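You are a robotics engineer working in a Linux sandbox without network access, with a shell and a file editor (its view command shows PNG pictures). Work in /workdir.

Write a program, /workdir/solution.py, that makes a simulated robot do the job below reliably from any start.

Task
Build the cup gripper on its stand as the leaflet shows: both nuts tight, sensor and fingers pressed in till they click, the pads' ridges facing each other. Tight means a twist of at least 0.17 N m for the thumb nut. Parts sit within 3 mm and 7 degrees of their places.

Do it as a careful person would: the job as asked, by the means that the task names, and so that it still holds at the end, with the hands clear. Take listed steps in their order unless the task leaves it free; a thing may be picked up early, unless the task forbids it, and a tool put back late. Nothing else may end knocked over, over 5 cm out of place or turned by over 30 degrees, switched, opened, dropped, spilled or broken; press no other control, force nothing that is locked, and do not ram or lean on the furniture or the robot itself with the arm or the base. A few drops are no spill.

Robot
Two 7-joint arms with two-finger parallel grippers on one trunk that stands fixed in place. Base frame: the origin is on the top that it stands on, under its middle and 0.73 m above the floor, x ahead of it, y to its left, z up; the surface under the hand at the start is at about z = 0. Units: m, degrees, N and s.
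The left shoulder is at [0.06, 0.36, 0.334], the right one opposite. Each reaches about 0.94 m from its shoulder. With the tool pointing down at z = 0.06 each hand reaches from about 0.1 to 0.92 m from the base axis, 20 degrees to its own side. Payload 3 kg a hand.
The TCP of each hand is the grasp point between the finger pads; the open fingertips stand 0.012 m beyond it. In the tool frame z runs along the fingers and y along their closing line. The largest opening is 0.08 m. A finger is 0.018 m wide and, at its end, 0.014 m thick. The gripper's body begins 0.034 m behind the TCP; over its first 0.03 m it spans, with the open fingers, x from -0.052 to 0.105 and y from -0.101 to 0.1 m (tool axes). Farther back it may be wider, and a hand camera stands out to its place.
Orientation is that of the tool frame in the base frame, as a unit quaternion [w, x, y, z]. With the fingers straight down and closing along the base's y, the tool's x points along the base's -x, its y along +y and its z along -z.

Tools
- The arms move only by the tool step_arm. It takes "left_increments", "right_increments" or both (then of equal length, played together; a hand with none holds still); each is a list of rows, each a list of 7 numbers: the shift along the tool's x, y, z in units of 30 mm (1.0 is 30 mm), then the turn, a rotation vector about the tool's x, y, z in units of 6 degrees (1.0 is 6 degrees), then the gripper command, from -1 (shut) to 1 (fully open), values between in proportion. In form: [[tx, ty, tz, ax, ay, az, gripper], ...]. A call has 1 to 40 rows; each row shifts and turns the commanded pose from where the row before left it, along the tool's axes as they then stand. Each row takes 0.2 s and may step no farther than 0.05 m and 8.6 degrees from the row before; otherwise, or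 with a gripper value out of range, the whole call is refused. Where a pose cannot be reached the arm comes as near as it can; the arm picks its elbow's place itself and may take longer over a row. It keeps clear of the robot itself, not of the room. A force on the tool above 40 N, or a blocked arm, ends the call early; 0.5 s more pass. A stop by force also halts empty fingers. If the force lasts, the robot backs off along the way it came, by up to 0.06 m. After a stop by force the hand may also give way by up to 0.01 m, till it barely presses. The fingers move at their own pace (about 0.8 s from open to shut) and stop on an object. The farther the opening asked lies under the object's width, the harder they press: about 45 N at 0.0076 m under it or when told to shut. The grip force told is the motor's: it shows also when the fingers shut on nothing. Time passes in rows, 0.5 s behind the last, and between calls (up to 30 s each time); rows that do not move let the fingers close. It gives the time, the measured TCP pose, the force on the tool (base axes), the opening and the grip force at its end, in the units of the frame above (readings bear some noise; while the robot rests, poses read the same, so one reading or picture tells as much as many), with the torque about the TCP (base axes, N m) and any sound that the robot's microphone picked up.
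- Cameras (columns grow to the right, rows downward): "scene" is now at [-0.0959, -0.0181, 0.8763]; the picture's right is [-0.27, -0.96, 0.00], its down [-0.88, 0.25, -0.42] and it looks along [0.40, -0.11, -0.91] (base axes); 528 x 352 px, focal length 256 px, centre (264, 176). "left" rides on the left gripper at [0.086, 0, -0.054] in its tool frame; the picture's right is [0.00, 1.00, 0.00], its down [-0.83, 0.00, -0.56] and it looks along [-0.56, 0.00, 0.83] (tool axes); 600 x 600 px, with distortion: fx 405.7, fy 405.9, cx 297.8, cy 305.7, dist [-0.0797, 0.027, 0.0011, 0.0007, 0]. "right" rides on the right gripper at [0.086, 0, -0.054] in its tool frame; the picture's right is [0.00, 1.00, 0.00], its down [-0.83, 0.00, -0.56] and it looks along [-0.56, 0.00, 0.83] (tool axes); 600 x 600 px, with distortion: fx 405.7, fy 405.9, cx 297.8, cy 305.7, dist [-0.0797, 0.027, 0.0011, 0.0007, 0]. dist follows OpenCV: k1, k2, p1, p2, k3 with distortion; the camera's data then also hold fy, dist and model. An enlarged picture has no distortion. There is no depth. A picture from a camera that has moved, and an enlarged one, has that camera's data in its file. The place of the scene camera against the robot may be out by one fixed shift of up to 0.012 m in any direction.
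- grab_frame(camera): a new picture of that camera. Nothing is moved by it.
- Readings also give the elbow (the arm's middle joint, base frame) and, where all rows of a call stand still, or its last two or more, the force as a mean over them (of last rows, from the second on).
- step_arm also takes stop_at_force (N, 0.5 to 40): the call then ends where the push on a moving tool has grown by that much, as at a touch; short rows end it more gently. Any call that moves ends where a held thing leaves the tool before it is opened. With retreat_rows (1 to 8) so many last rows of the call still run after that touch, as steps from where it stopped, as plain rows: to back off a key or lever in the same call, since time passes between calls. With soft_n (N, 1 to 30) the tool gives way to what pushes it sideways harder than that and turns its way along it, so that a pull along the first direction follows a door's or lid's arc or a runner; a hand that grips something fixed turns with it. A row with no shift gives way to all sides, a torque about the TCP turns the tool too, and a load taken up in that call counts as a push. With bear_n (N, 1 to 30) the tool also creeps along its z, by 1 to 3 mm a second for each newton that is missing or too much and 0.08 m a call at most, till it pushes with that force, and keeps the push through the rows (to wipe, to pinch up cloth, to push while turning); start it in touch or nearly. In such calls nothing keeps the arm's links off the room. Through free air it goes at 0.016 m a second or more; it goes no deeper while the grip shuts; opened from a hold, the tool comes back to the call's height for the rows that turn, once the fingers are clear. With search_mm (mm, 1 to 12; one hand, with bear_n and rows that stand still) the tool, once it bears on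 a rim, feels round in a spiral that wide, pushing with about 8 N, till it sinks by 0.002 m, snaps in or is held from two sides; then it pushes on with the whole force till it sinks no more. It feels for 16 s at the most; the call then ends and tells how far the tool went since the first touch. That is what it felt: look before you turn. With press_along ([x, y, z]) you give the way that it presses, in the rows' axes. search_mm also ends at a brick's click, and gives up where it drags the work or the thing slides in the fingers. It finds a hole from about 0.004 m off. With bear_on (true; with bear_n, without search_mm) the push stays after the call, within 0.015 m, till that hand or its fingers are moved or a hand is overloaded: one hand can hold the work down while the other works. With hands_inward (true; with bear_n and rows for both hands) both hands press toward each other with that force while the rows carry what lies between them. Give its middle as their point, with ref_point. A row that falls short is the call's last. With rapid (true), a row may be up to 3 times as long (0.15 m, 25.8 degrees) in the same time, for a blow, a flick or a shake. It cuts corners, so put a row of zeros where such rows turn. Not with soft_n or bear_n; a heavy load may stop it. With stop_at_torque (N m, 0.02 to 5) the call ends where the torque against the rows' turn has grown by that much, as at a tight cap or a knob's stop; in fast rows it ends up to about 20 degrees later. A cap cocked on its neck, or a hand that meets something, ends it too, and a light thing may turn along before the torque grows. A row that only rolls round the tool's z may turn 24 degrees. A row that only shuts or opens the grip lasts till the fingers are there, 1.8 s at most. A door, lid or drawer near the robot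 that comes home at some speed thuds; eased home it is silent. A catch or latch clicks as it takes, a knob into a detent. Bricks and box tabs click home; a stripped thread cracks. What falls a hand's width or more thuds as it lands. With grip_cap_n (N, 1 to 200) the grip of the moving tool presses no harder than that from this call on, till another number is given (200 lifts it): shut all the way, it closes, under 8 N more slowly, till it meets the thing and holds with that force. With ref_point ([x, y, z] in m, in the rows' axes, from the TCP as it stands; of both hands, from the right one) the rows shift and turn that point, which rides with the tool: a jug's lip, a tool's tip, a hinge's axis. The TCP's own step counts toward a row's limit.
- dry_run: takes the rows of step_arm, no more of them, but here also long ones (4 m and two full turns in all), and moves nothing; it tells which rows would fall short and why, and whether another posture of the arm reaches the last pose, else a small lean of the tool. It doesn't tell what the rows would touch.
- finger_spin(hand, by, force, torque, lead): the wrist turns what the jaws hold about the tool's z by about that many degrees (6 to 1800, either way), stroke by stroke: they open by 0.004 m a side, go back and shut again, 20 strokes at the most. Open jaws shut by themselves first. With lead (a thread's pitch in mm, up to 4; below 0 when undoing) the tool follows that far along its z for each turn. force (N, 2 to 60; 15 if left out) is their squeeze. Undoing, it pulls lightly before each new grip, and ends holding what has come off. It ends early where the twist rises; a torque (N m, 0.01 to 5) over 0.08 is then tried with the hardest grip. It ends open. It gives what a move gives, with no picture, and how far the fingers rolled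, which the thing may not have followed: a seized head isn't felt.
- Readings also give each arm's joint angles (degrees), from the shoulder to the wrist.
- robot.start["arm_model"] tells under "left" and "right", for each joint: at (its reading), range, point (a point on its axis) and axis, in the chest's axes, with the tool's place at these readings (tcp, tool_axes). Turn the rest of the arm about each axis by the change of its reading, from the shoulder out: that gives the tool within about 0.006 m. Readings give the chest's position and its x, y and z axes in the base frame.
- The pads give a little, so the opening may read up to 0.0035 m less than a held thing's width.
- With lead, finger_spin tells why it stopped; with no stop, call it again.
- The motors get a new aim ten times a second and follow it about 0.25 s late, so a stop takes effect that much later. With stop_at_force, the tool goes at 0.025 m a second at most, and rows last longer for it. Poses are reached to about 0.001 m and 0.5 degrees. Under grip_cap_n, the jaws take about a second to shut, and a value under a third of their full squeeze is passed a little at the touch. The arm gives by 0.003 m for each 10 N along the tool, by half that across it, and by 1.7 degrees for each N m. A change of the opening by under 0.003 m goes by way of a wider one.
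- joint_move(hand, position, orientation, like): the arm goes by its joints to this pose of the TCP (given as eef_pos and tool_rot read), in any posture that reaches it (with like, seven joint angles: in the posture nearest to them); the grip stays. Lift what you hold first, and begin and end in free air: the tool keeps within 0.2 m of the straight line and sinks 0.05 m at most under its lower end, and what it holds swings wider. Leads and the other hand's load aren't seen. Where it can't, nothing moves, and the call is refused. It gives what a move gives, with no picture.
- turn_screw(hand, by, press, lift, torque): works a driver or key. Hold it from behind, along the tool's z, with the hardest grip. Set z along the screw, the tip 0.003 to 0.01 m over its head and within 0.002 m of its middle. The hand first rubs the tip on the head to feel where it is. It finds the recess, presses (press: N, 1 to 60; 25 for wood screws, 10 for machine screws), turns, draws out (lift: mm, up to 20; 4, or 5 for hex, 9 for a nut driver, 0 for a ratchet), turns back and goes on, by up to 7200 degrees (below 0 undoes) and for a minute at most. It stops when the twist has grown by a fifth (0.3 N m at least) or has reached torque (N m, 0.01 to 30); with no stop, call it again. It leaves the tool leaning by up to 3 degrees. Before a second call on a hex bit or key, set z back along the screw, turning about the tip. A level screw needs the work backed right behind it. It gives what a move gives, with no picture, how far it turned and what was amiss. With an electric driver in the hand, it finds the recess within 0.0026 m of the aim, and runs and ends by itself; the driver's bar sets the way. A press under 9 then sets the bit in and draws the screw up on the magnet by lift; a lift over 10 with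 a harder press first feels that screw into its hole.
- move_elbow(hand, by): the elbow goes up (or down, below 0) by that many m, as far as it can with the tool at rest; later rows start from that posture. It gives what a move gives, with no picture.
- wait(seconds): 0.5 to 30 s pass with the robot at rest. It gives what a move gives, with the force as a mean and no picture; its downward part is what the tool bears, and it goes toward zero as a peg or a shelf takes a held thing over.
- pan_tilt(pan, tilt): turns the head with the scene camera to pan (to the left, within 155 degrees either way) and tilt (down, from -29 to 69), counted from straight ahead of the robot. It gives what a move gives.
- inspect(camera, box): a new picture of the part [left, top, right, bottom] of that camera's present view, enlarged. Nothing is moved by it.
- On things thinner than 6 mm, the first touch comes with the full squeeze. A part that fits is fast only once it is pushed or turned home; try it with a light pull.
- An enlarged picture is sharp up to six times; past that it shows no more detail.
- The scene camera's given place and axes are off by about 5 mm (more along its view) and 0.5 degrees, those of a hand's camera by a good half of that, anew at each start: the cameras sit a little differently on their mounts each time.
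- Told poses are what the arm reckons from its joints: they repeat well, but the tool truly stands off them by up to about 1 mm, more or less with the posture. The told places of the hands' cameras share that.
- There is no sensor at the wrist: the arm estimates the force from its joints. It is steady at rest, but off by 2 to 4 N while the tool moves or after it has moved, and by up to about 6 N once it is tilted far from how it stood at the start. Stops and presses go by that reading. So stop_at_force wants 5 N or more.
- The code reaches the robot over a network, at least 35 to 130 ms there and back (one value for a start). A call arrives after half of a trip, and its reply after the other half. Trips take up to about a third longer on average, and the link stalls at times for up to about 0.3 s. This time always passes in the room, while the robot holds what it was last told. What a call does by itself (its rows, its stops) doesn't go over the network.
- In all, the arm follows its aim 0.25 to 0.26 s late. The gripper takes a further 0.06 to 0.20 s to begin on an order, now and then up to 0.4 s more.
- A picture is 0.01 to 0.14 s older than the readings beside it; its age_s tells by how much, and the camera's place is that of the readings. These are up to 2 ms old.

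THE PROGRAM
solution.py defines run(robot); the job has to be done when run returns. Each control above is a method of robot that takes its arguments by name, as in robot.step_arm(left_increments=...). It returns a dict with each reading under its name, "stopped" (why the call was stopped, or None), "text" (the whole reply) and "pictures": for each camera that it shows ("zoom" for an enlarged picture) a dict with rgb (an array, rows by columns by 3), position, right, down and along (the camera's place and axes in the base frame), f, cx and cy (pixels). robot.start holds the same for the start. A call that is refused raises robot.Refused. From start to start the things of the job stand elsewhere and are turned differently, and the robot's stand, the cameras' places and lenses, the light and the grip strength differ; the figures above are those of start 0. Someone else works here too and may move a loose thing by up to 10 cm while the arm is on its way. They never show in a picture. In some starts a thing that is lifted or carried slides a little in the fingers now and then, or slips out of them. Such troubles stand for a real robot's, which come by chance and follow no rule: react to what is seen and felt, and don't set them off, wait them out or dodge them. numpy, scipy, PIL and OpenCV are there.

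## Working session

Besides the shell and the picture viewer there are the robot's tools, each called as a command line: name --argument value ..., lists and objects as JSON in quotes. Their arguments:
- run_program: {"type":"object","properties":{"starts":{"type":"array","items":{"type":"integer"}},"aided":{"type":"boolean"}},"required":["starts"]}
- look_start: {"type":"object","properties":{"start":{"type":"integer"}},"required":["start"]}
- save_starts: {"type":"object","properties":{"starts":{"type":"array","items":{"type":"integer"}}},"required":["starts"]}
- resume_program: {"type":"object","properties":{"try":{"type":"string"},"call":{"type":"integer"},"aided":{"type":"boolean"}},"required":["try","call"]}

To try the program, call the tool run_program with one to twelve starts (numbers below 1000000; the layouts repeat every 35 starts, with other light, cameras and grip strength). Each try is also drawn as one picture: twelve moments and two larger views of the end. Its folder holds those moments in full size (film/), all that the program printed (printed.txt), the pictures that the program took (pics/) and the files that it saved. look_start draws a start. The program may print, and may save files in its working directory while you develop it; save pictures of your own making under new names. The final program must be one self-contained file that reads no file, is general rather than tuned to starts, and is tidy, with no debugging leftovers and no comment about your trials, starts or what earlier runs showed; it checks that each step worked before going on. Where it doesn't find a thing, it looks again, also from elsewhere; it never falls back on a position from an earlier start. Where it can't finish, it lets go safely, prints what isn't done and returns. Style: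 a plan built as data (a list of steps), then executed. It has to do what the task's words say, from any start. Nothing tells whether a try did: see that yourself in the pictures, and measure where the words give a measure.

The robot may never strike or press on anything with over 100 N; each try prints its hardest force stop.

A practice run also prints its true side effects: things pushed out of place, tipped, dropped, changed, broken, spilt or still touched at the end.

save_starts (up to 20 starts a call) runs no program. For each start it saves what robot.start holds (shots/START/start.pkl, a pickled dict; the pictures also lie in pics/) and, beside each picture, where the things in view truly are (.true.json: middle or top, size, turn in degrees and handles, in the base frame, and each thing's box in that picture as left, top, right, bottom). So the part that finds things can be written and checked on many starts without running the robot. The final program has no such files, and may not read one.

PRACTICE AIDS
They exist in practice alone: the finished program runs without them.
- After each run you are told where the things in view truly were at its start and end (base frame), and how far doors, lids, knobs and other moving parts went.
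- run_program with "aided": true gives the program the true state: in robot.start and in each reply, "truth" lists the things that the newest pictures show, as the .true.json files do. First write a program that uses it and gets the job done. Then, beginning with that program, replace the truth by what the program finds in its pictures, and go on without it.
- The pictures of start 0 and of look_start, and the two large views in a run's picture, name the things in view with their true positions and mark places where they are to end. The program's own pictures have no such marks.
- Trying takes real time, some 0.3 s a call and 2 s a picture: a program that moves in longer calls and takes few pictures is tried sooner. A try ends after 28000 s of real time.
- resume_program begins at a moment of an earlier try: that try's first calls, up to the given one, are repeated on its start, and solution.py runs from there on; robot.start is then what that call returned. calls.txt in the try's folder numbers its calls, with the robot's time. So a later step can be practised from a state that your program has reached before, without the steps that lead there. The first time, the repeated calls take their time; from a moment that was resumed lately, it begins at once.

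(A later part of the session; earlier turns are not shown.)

```bash
cd /workdir && ls -la src/ && wc -l src/*
```

```text
total 136
drwxr-xr-x 2 agent agent  4096 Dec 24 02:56 .
drwxr-xr-x 9 agent agent  4096 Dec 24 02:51 ..
-rw-r--r-- 1 agent agent   449 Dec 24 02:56 00_head.py
-rw-r--r-- 1 agent agent 11314 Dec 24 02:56 10_geometry.py
-rw-r--r-- 1 agent agent  3461 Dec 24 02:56 20_parts.py
-rw-r--r-- 1 agent agent  7728 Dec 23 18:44 30_vision.py
-rw-r--r-- 1 agent agent 11370 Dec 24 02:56 35_detect.py
-rw-r--r-- 1 agent agent  4247 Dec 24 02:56 37_locate.py
-rw-r--r-- 1 agent agent 13467 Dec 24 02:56 40_arm.py
-rw-r--r-- 1 agent agent  2153 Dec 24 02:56 50_room.py
-rw-r--r-- 1 agent agent  4320 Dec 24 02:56 55_table.py
-rw-r--r-- 1 agent agent 11751 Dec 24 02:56 60_planning.py
-rw-r--r-- 1 agent agent  7817 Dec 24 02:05 70_survey.py
-rw-r--r-- 1 agent agent 22895 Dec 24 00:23 75_builder.py
-rw-r--r-- 1 agent agent  3341 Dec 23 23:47 80_plan.py
-rw-r--r-- 1 agent agent  2314 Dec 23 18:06 kin0.py
    18 src/00_head.py
   284 src/10_geometry.py
    62 src/20_parts.py
   143 src/30_vision.py
   252 src/35_detect.py
    81 src/37_locate.py
   272 src/40_arm.py
    45 src/50_room.py
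    85 src/55_table.py
   229 src/60_planning.py
   143 src/70_survey.py
   434 src/75_builder.py
    82 src/80_plan.py
    44 src/kin0.py
  2174 total
```

```bash
cd /workdir && cat src/00* src/10*
```

```text
"""Builds the cup gripper on its stand.

Lengths are in millimetres and angles in degrees, except in the calls to the robot.
"""
import collections
import contextlib
import functools
import itertools
from dataclasses import dataclass, field

import cv2
import numpy as np
from numpy.linalg import inv, norm
from scipy.optimize import least_squares
from scipy.spatial import cKDTree
from scipy.spatial.transform import Rotation

cv2.setNumThreads(1)
# ---------------------------------------------------------------- geometry

def rotation(vector):
    """Rotation matrix of a rotation vector in degrees."""
    return cv2.Rodrigues(np.radians(np.asarray(vector, float)))[0]


def rotation_vector(matrix):
    return Rotation.from_matrix(matrix).as_rotvec(degrees=True)


def frame(position=(0, 0, 0), axes=np.eye(3)):
    result = np.eye(4)
    result[:3, :3], result[:3, 3] = axes, position
    return result


def level(x=0.0, y=0.0, z=0.0, yaw=0.0):
    """An upright frame."""
    return frame((x, y, z), rotation((0, 0, yaw)))


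def twist(values):
    """A frame from a shift and a rotation vector."""
    return frame(values[:3], rotation(values[3:]))


def offset(a, b):
    """The twist that leads from frame a to frame b, in a's axes."""
    step = inv(a) @ b
    return np.r_[step[:3, 3], rotation_vector(step[:3, :3])]


def apply(pose, points):
    return np.asarray(points, float) @ pose[:3, :3].T + pose[:3, 3]


def yaw_of(pose):
    return np.degrees(np.arctan2(pose[1, 0], pose[0, 0]))


def wrap(angle, period=360.0):
    return (angle + period / 2) % period - period / 2


def unit(vectors):
    return vectors / np.maximum(norm(vectors, axis=-1, keepdims=True), 1e-9)


def lifted(pose, height):
    return level(z=height) @ pose


def gap(a, b):
    """Level distance between the origins of two frames."""
    return norm(a[:2, 3] - b[:2, 3])


def near(a, b, distance, angle):
    way = offset(a, b)
    return norm(way[:3]) < distance and norm(way[3:]) < angle


def upright(pose):
    """The pose, set level on the table."""
    return level(*pose[:2, 3], 0, yaw_of(pose))


def is_tipped(pose):
    return pose[2, 2] < 0.7


def is_flat(pose):
    """Whether a thing lies level on one of its faces."""
    return abs(pose[2, :3]).max() > 0.9995


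def leeway(pose, shift, rise, turn):
    """How far each of a thing's six freedoms may be off. One that lies flat keeps lying as it does."""
    up = abs(pose[2, :3]) > 0.7
    return np.r_[np.where(up, rise, shift), np.where(up, turn, 0)] if is_flat(pose) else np.repeat((shift, 3.0), 3)


def aligning(a, b):
    """The least turn that takes direction a to direction b, as a frame."""
    return frame(axes=Rotation.align_vectors([b], [a])[0].as_matrix())


def rectangle(x0, x1, y0, y1):
    return np.array([(x0, y0), (x1, y0), (x1, y1), (x0, y1)], float)


def circle(radius, x=0.0, y=0.0, corners=32):
    angles = np.linspace(0, 2 * np.pi, corners, endpoint=False)
    return np.c_[x + radius * np.cos(angles), y + radius * np.sin(angles)]


def at_height(points, z):
    return np.c_[points, np.full(len(points), z)]


def walk(outline, spacing):
    """Points along a closed counter-clockwise outline, with their outward normals."""
    points, normals = [], []
    for a, b in zip(outline, np.roll(outline, -1, axis=0)):
        count = max(1, round(norm(b - a) / spacing))
        points.append(a + np.outer((np.arange(count) + 0.5) / count, b - a))
        normals.append(np.tile(unit(np.array([b[1] - a[1], a[0] - b[0]])), (count, 1)))
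    return np.vstack(points), np.vstack(normals)


class Prism:
    """An upright convex solid whose top edge may be bevelled."""

    def __init__(self, outline, bottom, top, bevel=0.0):
        self.outline, self.bottom, self.top, self.bevel = np.array(outline, float), bottom, top, bevel
        points, normals = walk(self.outline, np.inf)
        sides = np.c_[at_height(normals, 0), np.sum(points * normals, axis=1)]
        planes = [sides, [(0, 0, 1, top), (0, 0, -1, -bottom)]]
        if bevel:
            planes.append((sides + (0, 0, 1, top - bevel)) / np.sqrt(2))
        self.planes = np.vstack(planes)
        self.corners = np.vstack([at_height(self.outline, bottom), at_height(self.outline, top)])

    def distance(self, points):
        """How far at least the points lie outside; below zero inside."""
        return np.max(self.planes[:, :3] @ points.T - self.planes[:, 3:], axis=0)

    def hides(self, points, eye):
        """Which of the lines from the points to the eye pass through this solid."""
        outside = self.planes[:, :3] @ points.T - self.planes[:, 3:]
        rate = (self.planes[:, :3] @ eye - self.planes[:, 3])[:, None] - outside + 1e-9
        crossing, leaving = -outside / rate, rate > 0
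        return np.where(leaving, 0, crossing).max(axis=0) < np.where(leaving, crossing, 1).min(axis=0)

    def rims(self, spacing):
        """Rows of point, tangent and the normals of the two faces that meet there."""
        points, normals = walk(self.outline, spacing)
        side, up = at_height(normals, 0), np.tile((0, 0, 1.0), (len(points), 1))
        along = np.cross(up, side)
        rows = [np.c_[at_height(points, self.bottom), along, side, -up],
                np.c_[at_height(points - self.bevel * normals, self.top), along, side, up]]
        if self.bevel:
            rows.append(np.c_[at_height(points, self.top - self.bevel), along, side, unit(side + up)])
        return rows

    def heights(self, spacing):
        count = max(1, round((self.top - self.bevel - self.bottom) / spacing))
        return self.bottom + (np.arange(count) + 0.5) / count * (self.top - self.bevel - self.bottom)

    def edges(self, spacing):
        rows = self.rims(spacing)
        normals = self.planes[:len(self.outline), :3]
        for corner, after, before in zip(self.outline, normals, np.roll(normals, 1, axis=0)):
            if after @ before < 0.6:
                rows.append([(*corner, z, 0, 0, 1, *after, *before) for z in self.heights(spacing)])
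        return np.vstack(rows)

    def limbs(self, eye, spacing):
        """Edges that depend on the point of view."""
        return np.zeros((0, 12))


class Cylinder(Prism):
    def __init__(self, radius, bottom, top, bevel=0.0, x=0.0, y=0.0):
        super().__init__(circle(radius, x, y, 48 if radius > 20 else 32 if radius > 6 else 16), bottom, top, bevel)
        self.radius, self.centre = radius, np.array([x, y])

    def limbs(self, eye, spacing):
        towards = eye[:2] - self.centre
        if norm(towards) < 2 * self.radius:
            return np.zeros((0, 12))
        rows = []
        for side in (-1, 1):
            angle = np.arctan2(towards[1], towards[0]) + side * np.arccos(self.radius / norm(towards))
            out = np.array([np.cos(angle), np.sin(angle), 0])
            rows += [(*(self.centre + self.radius * out[:2]), z, 0, 0, 1, *out, *out) for z in self.heights(spacing)]
        return np.array(rows)


def box(half_x, half_y, bottom, top, bevel=0.0, x=0.0, y=0.0):
    return Prism(rectangle(x - half_x, x + half_x, y - half_y, y + half_y), bottom, top, bevel)


class Body:
    """Solids that belong together."""

    def __init__(self, solids):
        self.solids = solids
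        self.corners = np.vstack([solid.corners for solid in solids])
        self.low, self.high = self.corners.min(axis=0), self.corners.max(axis=0)
        self.middle = (self.low + self.high) / 2
        self.radius = norm(self.corners - self.middle, axis=1).max()
        self.planes = np.vstack([solid.planes for solid in solids])
        self.first_planes = np.cumsum([0] + [len(solid.planes) for solid in solids[:-1]])

    def distance(self, points):
        outside = points @ self.planes[:, :3].T - self.planes[:, 3]
        return np.maximum.reduceat(outside, self.first_planes, axis=1).min(axis=1)

    def holds(self, points):
        return self.distance(points) < 0

    def hides(self, points, eye):
        aside = self.middle - eye
        result = aside @ aside - np.maximum(unit(points - eye) @ aside, 0) ** 2 < self.radius ** 2
        if result.any():
            result[result] = np.any([solid.hides(points[result], eye) for solid in self.solids], axis=0)
        return result


def lowest(body, pose):
    return (body.corners @ pose[2, :3]).min() + pose[2, 3]


def hidden(points, eye, screens):
    """Which points lie behind any of the (body, pose) pairs."""
    result = np.zeros(len(points), bool)
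    for body, pose in screens:
        back = inv(pose)
        result |= body.hides(apply(back, points), apply(back, eye))
    return result


class Shape(Body):
    """A body that is known by its edges. The mouths of its holes are given as (outline, height)."""

    def __init__(self, solids, holes=(), spacing=2.0):
        super().__init__(solids)
        self.holes, self.spacing = holes, spacing
        rows = np.vstack([solid.edges(spacing) for solid in solids])
        point, first, second = rows[:, :3], rows[:, 6:9], rows[:, 9:]
        filled = sum(self.holds(point + 0.1 * way).astype(int)
                     for way in (first + second, first - 1.3 * second, second - 1.3 * first))
        rows = [rows[filled % 2 == 0]]
        for outline, z in holes:
            points, normals = walk(outline, spacing)
            up = np.tile((0, 0, 1.0), (len(points), 1))
            out = up if z > self.low[2] else -up
            sunk = self.holds(at_height(points, z) + 0.2 * out)
            rows.append(np.c_[at_height(points, z), np.cross(up, at_height(normals, 0)), out * (1 + 4 * sunk)[:, None], out])
        self.fixed_edges = np.vstack(rows)
        self.cloud = self.surface(max(spacing, 2.5))

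    def edges(self, eye):
        """Points and tangents of the edges that show from the eye."""
        rows = np.vstack([self.fixed_edges] + [solid.limbs(eye, self.spacing) for solid in self.solids])
        shown = ~self.hides(rows[:, :3] + 0.15 * (rows[:, 6:9] + rows[:, 9:]), eye)
        return rows[shown, :3], rows[shown, 3:6]

    def tops(self, spacing):
        """Points on the faces that look up."""
        xs, ys = (np.arange(self.low[i] + spacing / 2, self.high[i], spacing) for i in (0, 1))
        grid = np.stack(np.meshgrid(xs, ys), axis=-1).reshape(-1, 2)
        found = []
        for solid in self.solids:
            points = at_height(grid, solid.top + 0.1)
            found.append(points[(solid.distance(points - (0, 0, 0.2)) < 0) & ~self.holds(points)])
        found = np.vstack(found)
        for outline, z in self.holes:
            found = found[Prism(outline, z - 1, z + 1).distance(found) > 0]
        return found

    def surface(self, spacing):
        """Points all over the sides and tops, for keeping clear of them."""
        walls = [at_height(np.vstack([solid.outline, walk(solid.outline, spacing)[0]]), z) for solid in self.solids
                 for z in np.linspace(solid.bottom, solid.top, 2 + int((solid.top - solid.bottom) / (2 * spacing)))]
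        return np.vstack(walls + [self.tops(2 * spacing)])


class Group:
    """(shape, pose) pairs that are seen as one shape."""

    def __init__(self, members):
        self.members = members
        self.corners = np.vstack([apply(pose, shape.corners) for shape, pose in members])
        self.middle = (self.corners.min(axis=0) + self.corners.max(axis=0)) / 2

    def edges(self, eye):
        found = [(shape.edges(apply(inv(pose), eye)), pose) for shape, pose in self.members]
        points = np.vstack([apply(pose, points) for (points, _), pose in found])
        tangents = np.vstack([tangents @ pose[:3, :3].T for (_, tangents), pose in found])
        shown = ~hidden(points + 0.8 * unit(eye - points), eye, self.members)
        return points[shown], tangents[shown]
```

```bash
cd /workdir && cat src/20*
```

```text
# ------------------------------------------------------------------- parts

EDGE_CONTRAST = 0.06
ROD = 20.0
ROD_TIP = 115.0
THREAD_PITCH = 1.0


def rod_holes(radius, z):
    return [(circle(radius, x, corners=20), z) for x in (-ROD, ROD)]


def rounded(half_x, half_y, radius):
    arc = circle(radius, corners=16)
    return np.vstack([np.roll(arc, -4 * i, axis=0)[:5] + (sx * (half_x - radius), sy * (half_y - radius))
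                      for i, (sx, sy) in enumerate(((1, 1), (-1, 1), (-1, -1), (1, -1)))])


def teeth(count, outline, bottom, top):
    return [Prism(outline @ rotation((0, 0, 360 * i / count))[:2, :2], bottom, top) for i in range(count)]


SHAPES = dict(
    stand=Shape([box(69.7, 54.7, 0, 8, 0.9), Cylinder(24, 8, 20), Cylinder(31, 20, 28, 0.8)]
                + [Cylinder(2.85, 28, ROD_TIP, 1, x) for x in (-ROD, ROD)],
                [(circle(4.15, x, y, 16), 8.8) for x in (-58, 58) for y in (-43, 43)], 3),
    disc=Shape([Cylinder(29, 0.3, 11.7)], rod_holes(3.55, 11.7)),
    ring=Shape([Cylinder(29, 0.3, 9.8)], rod_holes(3.55, 9.8) + [(circle(11.05), 9.8)]),
    motor=Shape([Cylinder(29, 0.3, 29.8), Cylinder(3, 29.8, 48, 1)], rod_holes(3.5, 29.8)),
    rail=Shape([box(82, 26, 0, 8)] + [box(83, 3.3, 8, 19, 0.8, y=y) for y in (-22.7, 22.7)]
               + [box(2, 19.4, 8, 19, 0.8, x) for x in (-81, 81)] + [box(4.2, 8.25, 8, 18.6, x=x) for x in (-28.9, 28.9)]
               + [box(6.3, 4.4, 8, 19, 0.8, x, y) for x in (-72.7, 72.7) for y in (-15, 15)],
               rod_holes(3.5, 8) + [(circle(3.5, corners=20), 8)], 3),
    pinion=Shape([Cylinder(8.1, 0, 10, 0.4)] + teeth(16, rectangle(7.5, 9.1, -0.68, 0.68), 0.4, 9.5),
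                 [(circle(3.2, corners=20), 9.2), (circle(4, corners=20), 10)], 1.5),
    slide=Shape([box(12, 19, 0, 22, 0.8), Prism(rectangle(12, 80, -19, -9.3), 0, 10)],
                [(rectangle(-5, 5, -11, 11), 22)]),
    stop=Shape([box(6, 10, 0, 22)], spacing=1.5),
    cover=Shape([Prism(rounded(32, 26, 3), 0, 10, 0.3)], rod_holes(3.7, 10) + [(circle(5, corners=20), 10)]),
    nut=Shape([Cylinder(7, 0, 5), Cylinder(11.1, 5, 16, 0.4)], [(circle(3.7, corners=20), z) for z in (0, 16)], 1.5),
    sensor=Shape([Cylinder(4.5, 0, 8.5), Cylinder(7, 8.5, 31, 1)], [(circle(3.5, corners=20), 31.5)], 1.5),
    finger=Shape([box(4, 10, 0, 16), box(7, 14, 16, 30, 0.5), box(4, 11, 30, 72, 1.2)]),
    pad=Shape([box(8.5, 15.5, 0, 34),
               Prism([(8.5, 3), (15, 13), (15, 15.5), (8.5, 15.5)], 0, 34),
               Prism([(8.5, -3), (8.5, -15.5), (15, -15.5), (15, -13)], 0, 34)], [(rectangle(-4.7, 4.7, -11.7, 11.7), 0)], 1.5),
    holder=Shape([box(85, 28, 0, 12, 0.5)] + [box(8, 14.5, 12, 24, 0.8, x) for x in (-62, 62)]
                 + [Cylinder(8, 12, 18)], spacing=4),
    leaflet=Shape([Prism([(-96, 0), (96, 0), (0, 265)], -210, 210)], spacing=8),
    notebook=Shape([box(77, 105, 0, 13)], spacing=6),
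)


def trunk(left_shoulder, right_shoulder):
    """The robot's mast and the feet and shoulders of its arms. A shoulder is slim on the side that its arm works on."""
    solids = [Prism(circle(60, -18, 0, 12), 0, 120), box(45, 26, 120, 600, x=-15)]
    for y, radius in ((360, left_shoulder), (-360, right_shoulder)):
        solids += [box(85, 98, 0, 60, x=-15, y=y), Prism(circle(76, 60, y, 12), 0, 190),
                   Prism(circle(radius, 60, y, 12), 190, 420)]
    return Shape(solids, spacing=12)


TRUNK = dict(left=trunk(80, 125), right=trunk(125, 80))
```

```bash
cd /workdir && cat src/30* src/35* src/37*
```

```text
# ------------------------------------------------------------------ vision

def sample(image, pixels):
    """The image at sub-pixel places; zero outside of it."""
    flat = pixels.reshape(-1, 2).astype(np.float32)
    padded = np.zeros((-(-len(flat) // 1024) * 1024 or 1024, 2), np.float32)
    padded[:len(flat)] = flat
    values = cv2.remap(image, padded.reshape(-1, 1024, 2), None, cv2.INTER_LINEAR)
    return values.reshape(len(padded), -1)[:len(flat)].reshape(pixels.shape[:-1] + image.shape[2:])


class View:
    """An enlarged picture (free of distortion) and the frame of the camera that took it."""

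    def __init__(self, picture, pose):
        self.rgb, self.pose = picture["rgb"], pose
        self.f, self.centre = picture["f"], np.array([picture["cx"], picture["cy"]]) - 0.5
        self.size = np.array(self.rgb.shape[1::-1])
        self.cache = {}

    @property
    def eye(self):
        return self.pose[:3, 3]

    def project(self, points):
        local = (points - self.eye) @ self.pose[:3, :3]
        return self.centre + self.f * local[..., :2] / np.maximum(local[..., 2:], 1.0)

    def on_level(self, pixels, z):
        rays = np.c_[(pixels - self.centre) / self.f, np.ones(len(pixels))] @ self.pose[:3, :3].T
        return self.eye + rays * ((z - self.eye[2]) / np.minimum(rays[:, 2], -0.05))[:, None]

    def inside(self, pixels, margin=3):
        return np.all((pixels >= margin) & (pixels < self.size - 1 - margin), axis=-1)

    def scale(self, point):
        """Pixels to the millimetre at that point."""
        return self.f / max((point - self.eye) @ self.pose[:3, 2], 1.0)

    def tones(self, blur):
        """Logarithmic brightness, redness and blueness."""
        if ("tones", blur) not in self.cache:
            red, green, blue = cv2.split(np.log(cv2.GaussianBlur(self.rgb.astype(np.float32), (0, 0), blur) + 10))
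            self.cache["tones", blur] = cv2.merge([(red + green + blue) / 3, red - green, blue - green])
        return self.cache["tones", blur]

    def tensor(self, blur):
        """Products of the colour gradient, scaled so that a step of one gives about one."""
        if ("tensor", blur) not in self.cache:
            tones = self.tones(blur) * np.float32([1, 2, 1.5]) * (2.5 * np.hypot(blur, 0.9) / 8)
            gx, gy = cv2.Sobel(tones, -1, 1, 0), cv2.Sobel(tones, -1, 0, 1)
            self.cache["tensor", blur] = cv2.merge([np.sum(g, axis=2) for g in (gx * gx, gx * gy, gy * gy)])
        return self.cache["tensor", blur]

    def edge_map(self, blur):
        """Saturated edge strength, with the doubled angle of the edge's normal."""
        if ("edges", blur) not in self.cache:
            xx, xy, yy = cv2.split(self.tensor(blur))
            self.cache["edges", blur] = cv2.merge([xx - yy, 2 * xy]) / (xx + yy + EDGE_CONTRAST ** 2)[..., None]
        return self.cache["edges", blur]

    def outline(self, shape, pose, screens=()):
        """The shape's edges that show here: their points (shape's frame), pixels and normals."""
        points, tangents = shape.edges(apply(inv(pose), self.eye))
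        world = apply(pose, points)
        pixels = self.project(world)
        way = unit(self.project(apply(pose, points + 0.1 * tangents)) - pixels)
        keep = self.inside(pixels) & ~hidden(world, self.eye, screens)
        return points[keep], pixels[keep], np.c_[way[:, 1], -way[:, 0]][keep]

    def support(self, pixels, normals, blur):
        """How well edges at these pixels are borne out, from -1 to 1."""
        doubled = np.stack([normals[:, 0] ** 2 - normals[:, 1] ** 2, 2 * normals[:, 0] * normals[:, 1]], axis=-1)
        return np.sum(sample(self.edge_map(blur), pixels) * doubled, axis=-1)

    def nearest_edges(self, pixels, normals, reach):
        """For each pixel the way along its normal to the best edge within reach, and that edge's weight."""
        steps = np.arange(-np.ceil(reach) - 1, np.ceil(reach) + 1.1, 0.5)
        xx, xy, yy = np.moveaxis(sample(self.tensor(1.2), pixels[:, None] + normals[:, None] * steps[:, None]), 2, 0)
        nx, ny = normals[:, :1], normals[:, 1:]
        across = np.maximum(xx * nx * nx + 2 * xy * nx * ny + yy * ny * ny, 0)
        strength = np.sqrt(across)
        before, here, after = strength[:, :-2], strength[:, 1:-1], strength[:, 2:]
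        weight = (across / (xx + yy + EDGE_CONTRAST ** 2))[:, 1:-1] ** 2 * ((here >= before) & (here > after))
        merit = weight * np.sqrt(here) * np.exp(-(steps[1:-1] / reach) ** 2)
        best = np.arange(len(pixels)), merit.argmax(axis=1)
        bend = np.minimum(before[best] - 2 * here[best] + after[best], -1e-9)
        return steps[1:-1][best[1]] + np.clip(0.25 * (before[best] - after[best]) / bend, -0.5, 0.5), weight[best]


def edge_score(view, shape, pose, screens=(), tolerance=0.4):
    """The share of the shape's edges that the picture shows within the tolerance."""
    _, pixels, normals = view.outline(shape, pose, screens)
    if len(pixels) < 20:
        return 0.0
    reach = max(1.0, tolerance * view.scale(apply(pose, shape.middle)))
    way, weight = view.nearest_edges(pixels, normals, reach)
    return float(np.mean(np.sqrt(weight) * (abs(way) <= reach)))


def search(view, shape, poses, ways, reach, step, screens=(), keep=4):
    """Shifts each pose over a grid along two directions; gives the best (score, pose) pairs."""
    ticks = np.arange(-reach, reach + step / 2, step)
    shifts = np.stack(np.meshgrid(ticks, ticks), axis=-1).reshape(-1, 2) @ np.asarray(ways, float)
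    blur = max(1.0, round(0.6 * step * view.scale(apply(poses[0], shape.middle)) * 2) / 2)
    found = []
    for pose in poses:
        points, _, normals = view.outline(shape, pose, screens)
        if len(points) >= 20:
            some = slice(None, None, 1 + len(points) // 220)
            pixels = view.project(apply(pose, points[some]) + shifts[:, None])
            scores = view.support(pixels, normals[some], blur).mean(axis=1)
            found.append((float(scores.max()), frame(shifts[scores.argmax()]) @ pose))
    return sorted(found, key=lambda pair: -pair[0])[:keep]


def edge_equations(view, shape, pose, screens, reach):
    """Weighted linear equations for small twists of the shape and of the camera."""
    points, pixels, normals = view.outline(shape, pose, screens)
    if len(points) < 10:
        return np.zeros((0, 6)), np.zeros((0, 6)), np.zeros(0)
    reach = max(1.5, reach * view.scale(apply(pose, shape.middle)))
    way, weight = view.nearest_edges(pixels, normals, reach)
    weight = np.sqrt(weight / (1 + (2.5 * way / reach) ** 2)) * 2 / reach
    local = apply(inv(view.pose) @ pose, points)
    slope = np.c_[normals, -np.sum(normals * local[:, :2], axis=1) / local[:, 2]] * view.f / local[:, 2:]
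    own = slope @ view.pose[:3, :3].T @ pose[:3, :3]
    of_shape = np.c_[own, np.radians(np.cross(points, own))]
    of_camera = -np.c_[slope, np.radians(np.cross(local, slope))]
    return of_shape * weight[:, None], of_camera * weight[:, None], way * weight


def fit(views, shape, pose, spread, reaches=(1.5, 1.0, 0.7, 0.5, 0.35, 0.35)):
    """Moves the pose till its edges meet those in the (view, screens) pairs.

    `spread` tells how far each of the six freedoms of the shape's frame may be off."""
    start, stiffness = pose, 1 / np.maximum(spread, 1e-4)
    for reach in reaches:
        parts = [edge_equations(view, shape, pose, screens, reach) for view, screens in views]
        rows = np.vstack([0.3 * part[0] for part in parts] + [np.diag(stiffness)])
        values = np.concatenate([0.3 * part[2] for part in parts] + [stiffness * offset(pose, start)])
        pose = pose @ twist(np.linalg.lstsq(rows, values, rcond=None)[0])
    return pose
# ---------------------------------------------------------- finding things

TABLE = np.array([(-10.0, -610.0), (780.0, 610.0)])
MAT_REDNESS = -0.26
FLAT = np.eye(3)[:2]
RAISED = 5.0
BALL = at_height(np.vstack([circle(radius) for radius in (1.2, 0.9, 0.6, 0.3, 0.05)]), 0)


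@dataclass(frozen=True)
class Looks:
    """Redness and blueness, brightness against the mat, and the turn after which a thing looks the same.

    `gain` makes up for edges that are too fine to show well."""
    chroma: tuple
    brightness: tuple = (-9, 9)
    period: float = 180
    gain: float = 1.0


GREY = (0, 0)
LOOKS = dict(
    stand=Looks(GREY), rail=Looks(GREY, (-9, 0)), holder=Looks((0.23, -0.34)), notebook=Looks(GREY, (-9, 0)),
    disc=Looks((-0.55, 0.5)), ring=Looks((-0.86, -0.5)), motor=Looks((0.85, 0)),
    cover=Looks(GREY, (-0.35, 9)), slide=Looks(GREY, (-0.45, 9), 360), finger=Looks(GREY, (-9, -0.1)),
    pad=Looks((0.68, -0.75), period=360), stop=Looks((0.18, -1.35)), nut=Looks((0.22, -0.9), period=0),
    pinion=Looks(GREY, (0.2, 9), 22.5, 1.5), sensor=Looks(GREY, (-0.6, 9), 0),
)
LYING = dict(sensor=[twist((0, 0, 7, 0, 90, 0))])
SAME_EITHER_WAY_UP = ("disc", "ring", "pinion", "stop", "cover")


def period_of(kind, pose):
    return 360 if is_tipped(pose) else LOOKS[kind].period


@dataclass(eq=False)
class Thing:
    kind: str
    pose: np.ndarray
    score: float = 0.0

    @property
    def shape(self):
        return SHAPES[self.kind]

    @property
    def solid(self):
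        return self.shape, self.pose

    @property
    def middle(self):
        return apply(self.pose, self.shape.middle)

    @property
    def corners(self):
        return apply(self.pose, self.shape.corners)

    @property
    def cloud(self):
        return apply(self.pose, self.shape.cloud)

    @property
    def bottom(self):
        return lowest(self.shape, self.pose)

    def seen_from(self, carrier):
        """The thing in the base frame, where its own pose is told in the frame of what carries it."""
        return Thing(self.kind, carrier @ self.pose, self.score)


def colours(view):
    """The view's tones, with the brightness told against the mat and the colour cast taken out."""
    if "colours" not in view.cache:
        tones = view.tones(1.0)
        mat = tones[(tones[..., 1] < -0.12) & (tones[..., 1] > -0.45) & (abs(tones[..., 2]) < 0.15)]
        usual = np.median(mat, axis=0) if len(mat) > tones.size / 30 else (4.7, MAT_REDNESS, 0)
        view.cache["colours"] = tones - np.float32(usual) + np.float32((0, MAT_REDNESS, 0))
    return view.cache["colours"]


def likeness(view, looks):
    """For each pixel, from 0 to 1, how well it suits these looks. Glare may wash a colour out."""
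    if looks not in view.cache:
        brightness, chroma = colours(view)[..., 0], colours(view)[..., 1:]
        own = np.float32(looks.chroma)
        strength = np.clip(chroma @ own / (own @ own + 1e-6), 0.5, 1.15)
        miss = norm(chroma - strength[..., None] * own, axis=2) / (0.13 + 0.06 * norm(own))
        lit = np.minimum(brightness - looks.brightness[0], looks.brightness[1] - brightness)
        view.cache[looks] = np.float32(np.clip(lit / 0.2 + 0.5, 0, 1) / (1 + miss ** 6))
    return view.cache[looks]


def footprint(shape, pose, cell):
    """A filter that answers 1 to the shape's outline seen from above with nothing like it around."""
    half = int(shape.radius / cell) + 5
    inner = np.zeros((2 * half + 1,) * 2, np.uint8)
    for solid in shape.solids:
        cells = (apply(pose, solid.corners)[:, 1::-1] / cell + half) * 16
        cv2.fillConvexPoly(inner, cv2.convexHull(np.int32(cells)), 1, shift=4)
    near, far = (cv2.dilate(inner, cv2.getStructuringElement(cv2.MORPH_ELLIPSE, (size, size))) for size in (3, 9 if cell < 3 else 7))
    core = cv2.erode(inner, np.ones((2, 2), np.uint8))
    return np.float32(core / core.sum() - 0.9 * (far - near) / (far - near).sum())


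def turns(shape, period):
    """Yaws that lie close enough together for a coarse search."""
    return np.linspace(0, period, max(1, round(period * shape.radius / 450)), endpoint=False)


def blobs(view, kind, rest, period, count):
    """Poses at which the picture has the thing's colour in about its outline."""
    shape, frame_of_view = SHAPES[kind], rectangle(0, view.size[0], 0, view.size[1])
    cell = np.clip(shape.radius / 12, 2, 5)
    centred = frame(-apply(rest, shape.middle) * (1, 1, 0)) @ rest
    height = np.median(apply(rest, shape.cloud)[:, 2]) * 1.3
    reach = view.on_level(frame_of_view, height)[:, :2]
    low, high = np.maximum(reach.min(axis=0), TABLE[0]), np.minimum(reach.max(axis=0), TABLE[1])
    if np.any(high < low + 10 * cell):
        return []
    xs, ys = (np.arange(low[i], high[i], cell) for i in (0, 1))
    pixels = view.project(np.stack(np.broadcast_arrays(xs[:, None], ys, height), axis=-1))
    plan = sample(likeness(view, LOOKS[kind]), pixels)
    if plan.sum() < 10:
        return []
    yaws = turns(shape, period)
    answers = np.array([cv2.filter2D(plan, -1, footprint(shape, level(yaw=yaw) @ centred, cell), borderType=0)
                        for yaw in yaws])
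    best, found = answers.max(axis=0), []
    while len(found) < count and best.max() > 0.42:
        i, j = np.unravel_index(best.argmax(), best.shape)
        found.append(level(xs[i], ys[j], 0, yaws[answers[:, i, j].argmax()]) @ centred)
        cv2.circle(best, (int(j), int(i)), int(0.5 * shape.radius / cell) + 3, 0, -1)
    return found


def turned(pose, shape, yaw):
    """The pose, turned about the upright through the shape's middle."""
    pivot = frame(apply(pose, shape.middle))
    return pivot @ level(yaw=yaw) @ inv(pivot) @ pose


def likely_yaws(shape, period):
    """Turns to try from a coarse guess: all round for a small thing, a few degrees for a long one."""
    fine = 80 / shape.radius
    if shape.radius < 50:
        return np.linspace(0, period, max(4, round(period / fine / 3)), endpoint=False) if period else [0]
    return np.add.outer(np.arange(0, period, 180), np.arange(-5, 6) * fine).ravel()


def pin_down(view, kind, pose, screens, reach, yaws=None):
    """The thing where its edges fit best near that pose, with a score from 0 to 1."""
    shape, period = SHAPES[kind], period_of(kind, pose)
    nearby = apply(pose, shape.middle) + (shape.radius + reach) * BALL
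    screens = [screen for screen in screens if hidden(nearby, view.eye, [screen]).any()]
    yaws = likely_yaws(shape, period) if yaws is None else yaws
    best = Thing(kind, pose)
    for _, guess in search(view, shape, [turned(pose, shape, yaw) for yaw in yaws], FLAT, reach, 1.4, screens, 1 + (period > 180)):
        guess = fit([(view, screens)], shape, guess, leeway(pose, 5, 0.5, 9 if period else 0), (2, 1.4, 1, 0.7, 0.5))
        score = rating(view, kind, guess, screens)
        if score > best.score:
            best = Thing(kind, guess, score)
    return best


def silhouette(view, shape, pose):
    mask = np.zeros(view.rgb.shape[:2], np.uint8)
    for solid in shape.solids:
        pixels = np.clip(view.project(apply(pose, solid.corners)), -5000, 5000)
        cv2.fillConvexPoly(mask, cv2.convexHull(np.int32(16 * pixels)), 1, shift=4)
    return mask


def showing(view, shape, pose, screens):
    """The share of the shape that lies in the picture with nothing before it."""
    points = apply(pose, shape.cloud[::1 + len(shape.cloud) // 300])
    return np.mean(view.inside(view.project(points)) & ~hidden(points, view.eye, screens))


def rating(view, kind, pose, screens):
    """How well both the edges and the colour bear out a thing at this pose; 0 where too little of it shows."""
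    shape, like = SHAPES[kind], likeness(view, LOOKS[kind])
    shown = showing(view, shape, pose, screens)
    if shown < 0.5:
        return 0.0
    away = cv2.distanceTransform(1 - silhouette(view, shape, pose), cv2.DIST_L2, 3) / view.scale(apply(pose, shape.middle))
    score = edge_score(view, shape, pose, screens, 0.5) * min(1.0, like[away == 0].mean() / 0.6) * (0.5 + 0.5 * shown)
    if lowest(shape, pose) < RAISED:
        on_mat = np.mean(colours(view)[(away > 2) & (away < 30), 1] < MAT_REDNESS / 2)
        score *= (1 - like[(away > 2) & (away < 7)].mean()) * min(1.0, on_mat / 0.3)
    return score * LOOKS[kind].gain


def is_gone(view, thing, screens):
    """Whether the picture shows the thing's place without the thing's colour on it."""
    if showing(view, *thing.solid, screens) < 0.8:
        return False
    return likeness(view, LOOKS[thing.kind])[silhouette(view, *thing.solid) > 0].mean() < 0.25


def detect(view, kind, screens, count=4):
    """Where the view may show things of this kind on the table."""
    shape, found = SHAPES[kind], []
    for rest in [np.eye(4)] + LYING.get(kind, []):
        guesses = [pose for pose in blobs(view, kind, rest, period_of(kind, rest), count + 4)
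                   if not hidden(apply(pose, [shape.middle]), view.eye, screens)[0]]
        found += [pin_down(view, kind, pose, screens, 7 + shape.radius / 15) for pose in guesses[:count]]
    return found


def detect_perched_sensor(view, supports, screens):
    """Where the view may show the sensor standing on another thing. Its dark red lens gives it away."""
    brightness, redness, blueness = cv2.split(colours(view))
    lenses = np.uint8((redness > 0.25) & (abs(blueness) < 0.25) & (brightness < -0.3))
    _, _, stats, centres = cv2.connectedComponentsWithStats(lenses)
    found = []
    for support in supports:
        areas = stats[:, cv2.CC_STAT_AREA] / view.scale(support.middle) ** 2
        tops = apply(support.pose, support.shape.tops(4))
        for z in np.unique(np.round(tops[:, 2])):
            there = tops[abs(tops[:, 2] - z) < 0.6, :2]
            for x, y, _ in view.on_level(centres[(areas > 6) & (areas < 70)], z + SHAPES["sensor"].high[2]):
                if norm(there - (x, y), axis=1).min() < 7:
                    found.append(pin_down(view, "sensor", level(x, y, z), screens, 2))
    return found


def weight(thing):
    """A large thing is less likely to be seen by chance than a small one with the same score."""
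    return thing.score * (1 + thing.shape.radius / 100)


def without_rivals(view, things):
    """Of things of one colour that claim the same pixels, only the best."""
    kept = {}
    for thing in sorted(things, key=weight, reverse=True):
        mask = silhouette(view, *thing.solid)
        if not any(np.sum(mask & taken) > 0.35 * min(mask.sum(), taken.sum()) for other, taken in kept.items()
                   if norm(np.subtract(LOOKS[other.kind].chroma, LOOKS[thing.kind].chroma)) < 0.5):
            kept[thing] = mask
    return list(kept)


def detect_leaflet(view, screens):
    """The leaflet stands like a tent at the far side of the table, and faces the robot."""
    shape, ridge_level = SHAPES["leaflet"], frame(axes=np.roll(np.eye(3), 1, axis=0))
    poses = [level(660, y, 0, yaw) @ ridge_level for y in (-240, 0, 240) for yaw in range(-106, -73, 4)]
    found = []
    for _, pose in search(view, shape, poses, FLAT, 132, 6, screens):
        pose = fit([(view, screens)], shape, pose, (20, 2, 20, 0, 9, 0), (14, 10, 7, 5, 4, 3))
        found.append(Thing("leaflet", pose, edge_score(view, shape, pose, screens, 4)))
    return max(found, key=lambda thing: thing.score, default=Thing("leaflet", np.eye(4)))
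# ------------------------------------------------- finding a part that fell

HIGHEST_REST = 135.0
FREE = (4, 4, 4, 12, 12, 12)


def novelty(view, kind, screens):
    """Two masks: what looks like that kind though no known thing explains it, and where it may be hidden or mimicked."""
    like = likeness(view, LOOKS[kind]) > 0.5
    novel, covered = like.copy(), np.zeros_like(like)
    for body, pose in screens:
        for solid in body.solids:
            mask = silhouette(view, Body([solid]), pose)
            covered |= mask > 0
            if mask.any() and like[mask > 0].mean() > 0.3:
                novel &= cv2.dilate(mask, np.ones((5, 5))) == 0
    return cv2.morphologyEx(np.uint8(novel), cv2.MORPH_OPEN, np.ones((3, 3))), np.uint8(covered | like)


def suspects(view, kind, screens):
    """Lines of sight (two points each) to what may be a stray part of that kind, the likeliest first."""
    _, _, stats, centres = cv2.connectedComponentsWithStats(novelty(view, kind, screens)[0])
    found = []
    for area, foot, head in zip(stats[1:, cv2.CC_STAT_AREA], *(view.on_level(centres[1:], z) for z in (0, HIGHEST_REST))):
        size = area / (1.1 * SHAPES[kind].radius * view.scale(foot)) ** 2
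        if 0.12 < size < 5 and np.all((foot[:2] > TABLE[0]) & (foot[:2] < TABLE[1])):
            found.append((abs(np.log(size)), np.array([foot, head])))
    return [sight for _, sight in sorted(found, key=lambda pair: pair[0])]


def attraction(view, kind, screens, point):
    """A map that is 1 on what is novel and 1/2 where the part may hide, and that slopes away from both."""
    novel, possible = (cv2.distanceTransform(1 - mask, cv2.DIST_L2, 3) / view.scale(point)
                       for mask in novelty(view, kind, screens))
    return np.maximum(1 / (1 + np.minimum(novel, 1e4) / 4), 0.5 / (1 + np.minimum(possible, 1e4) / 4))


def covering_poses(views, kind, sight, count=24):
    """Poses near the line of sight in which the part covers what is novel in all the (view, screens) pairs."""
    shape, chance = SHAPES[kind], np.random.default_rng(0)
    points = chance.choice(shape.cloud, 60) - shape.middle
    maps = [(view, attraction(view, kind, screens, sight[0])) for view, screens in views]

    def merit(states):
        world = states[:, None, :3] + points @ Rotation.from_rotvec(states[:, 3:]).inv().as_matrix()
        return (np.mean([sample(values, view.project(world)).mean(axis=1) for view, values in maps], axis=0)
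                + 0.03 * np.minimum(world[..., 2].min(axis=1), 0))

    places = np.linspace(*sight, 4000) + chance.normal(0, shape.radius / 4, (4000, 3))
    states = np.c_[places, Rotation.random(4000, chance).as_rotvec()]
    merits = merit(states)
    for stride in np.geomspace(0.5, 0.02, 70):
        trials = states + stride * chance.normal(size=states.shape) * np.repeat((shape.radius / 2, 1), 3)
        gains = merit(trials) - merits
        states[gains > 0], merits = trials[gains > 0], merits + np.maximum(gains, 0)
        best = np.argsort(-merits)[:max(150, int(0.88 * len(merits)))]
        states, merits = states[best], merits[best]
    poses = []
    for state in states:
        pose = frame(state[:3], rotation(np.degrees(state[3:]))) @ frame(-shape.middle)
        if kind in SAME_EITHER_WAY_UP and pose[2, 2] < 0:
            pose = pose @ twist((0, 0, 2 * shape.middle[2], 180, 0, 0))
        if len(poses) < count and not any(near(pose, other, 4, 12) for other in poses):
            poses.append(pose)
    return poses


def locate(views, kind, sight, guesses):
    """The part, lying in any way, near the line of sight or at one of the guessed poses; with a score from 0 to 1."""
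    shape = SHAPES[kind]

    def fitted(pose):
        pose = fit(views, shape, pose, FREE, (3, 2.5, 2, 1.5, 1, 0.7, 0.5, 0.5))
        return Thing(kind, pose, np.mean(sorted(rating(view, kind, pose, screens) for view, screens in views)[-2:]))

    def score(pose):
        return sum(edge_score(view, shape, pose, screens, 1) for view, screens in views)

    best = max(map(fitted, covering_poses(views, kind, sight) + guesses), key=weight)
    spun = max((best.pose @ level(yaw=yaw) for yaw in range(0, 360, 4)), key=score)
    return max(best, fitted(spun), key=weight)
```

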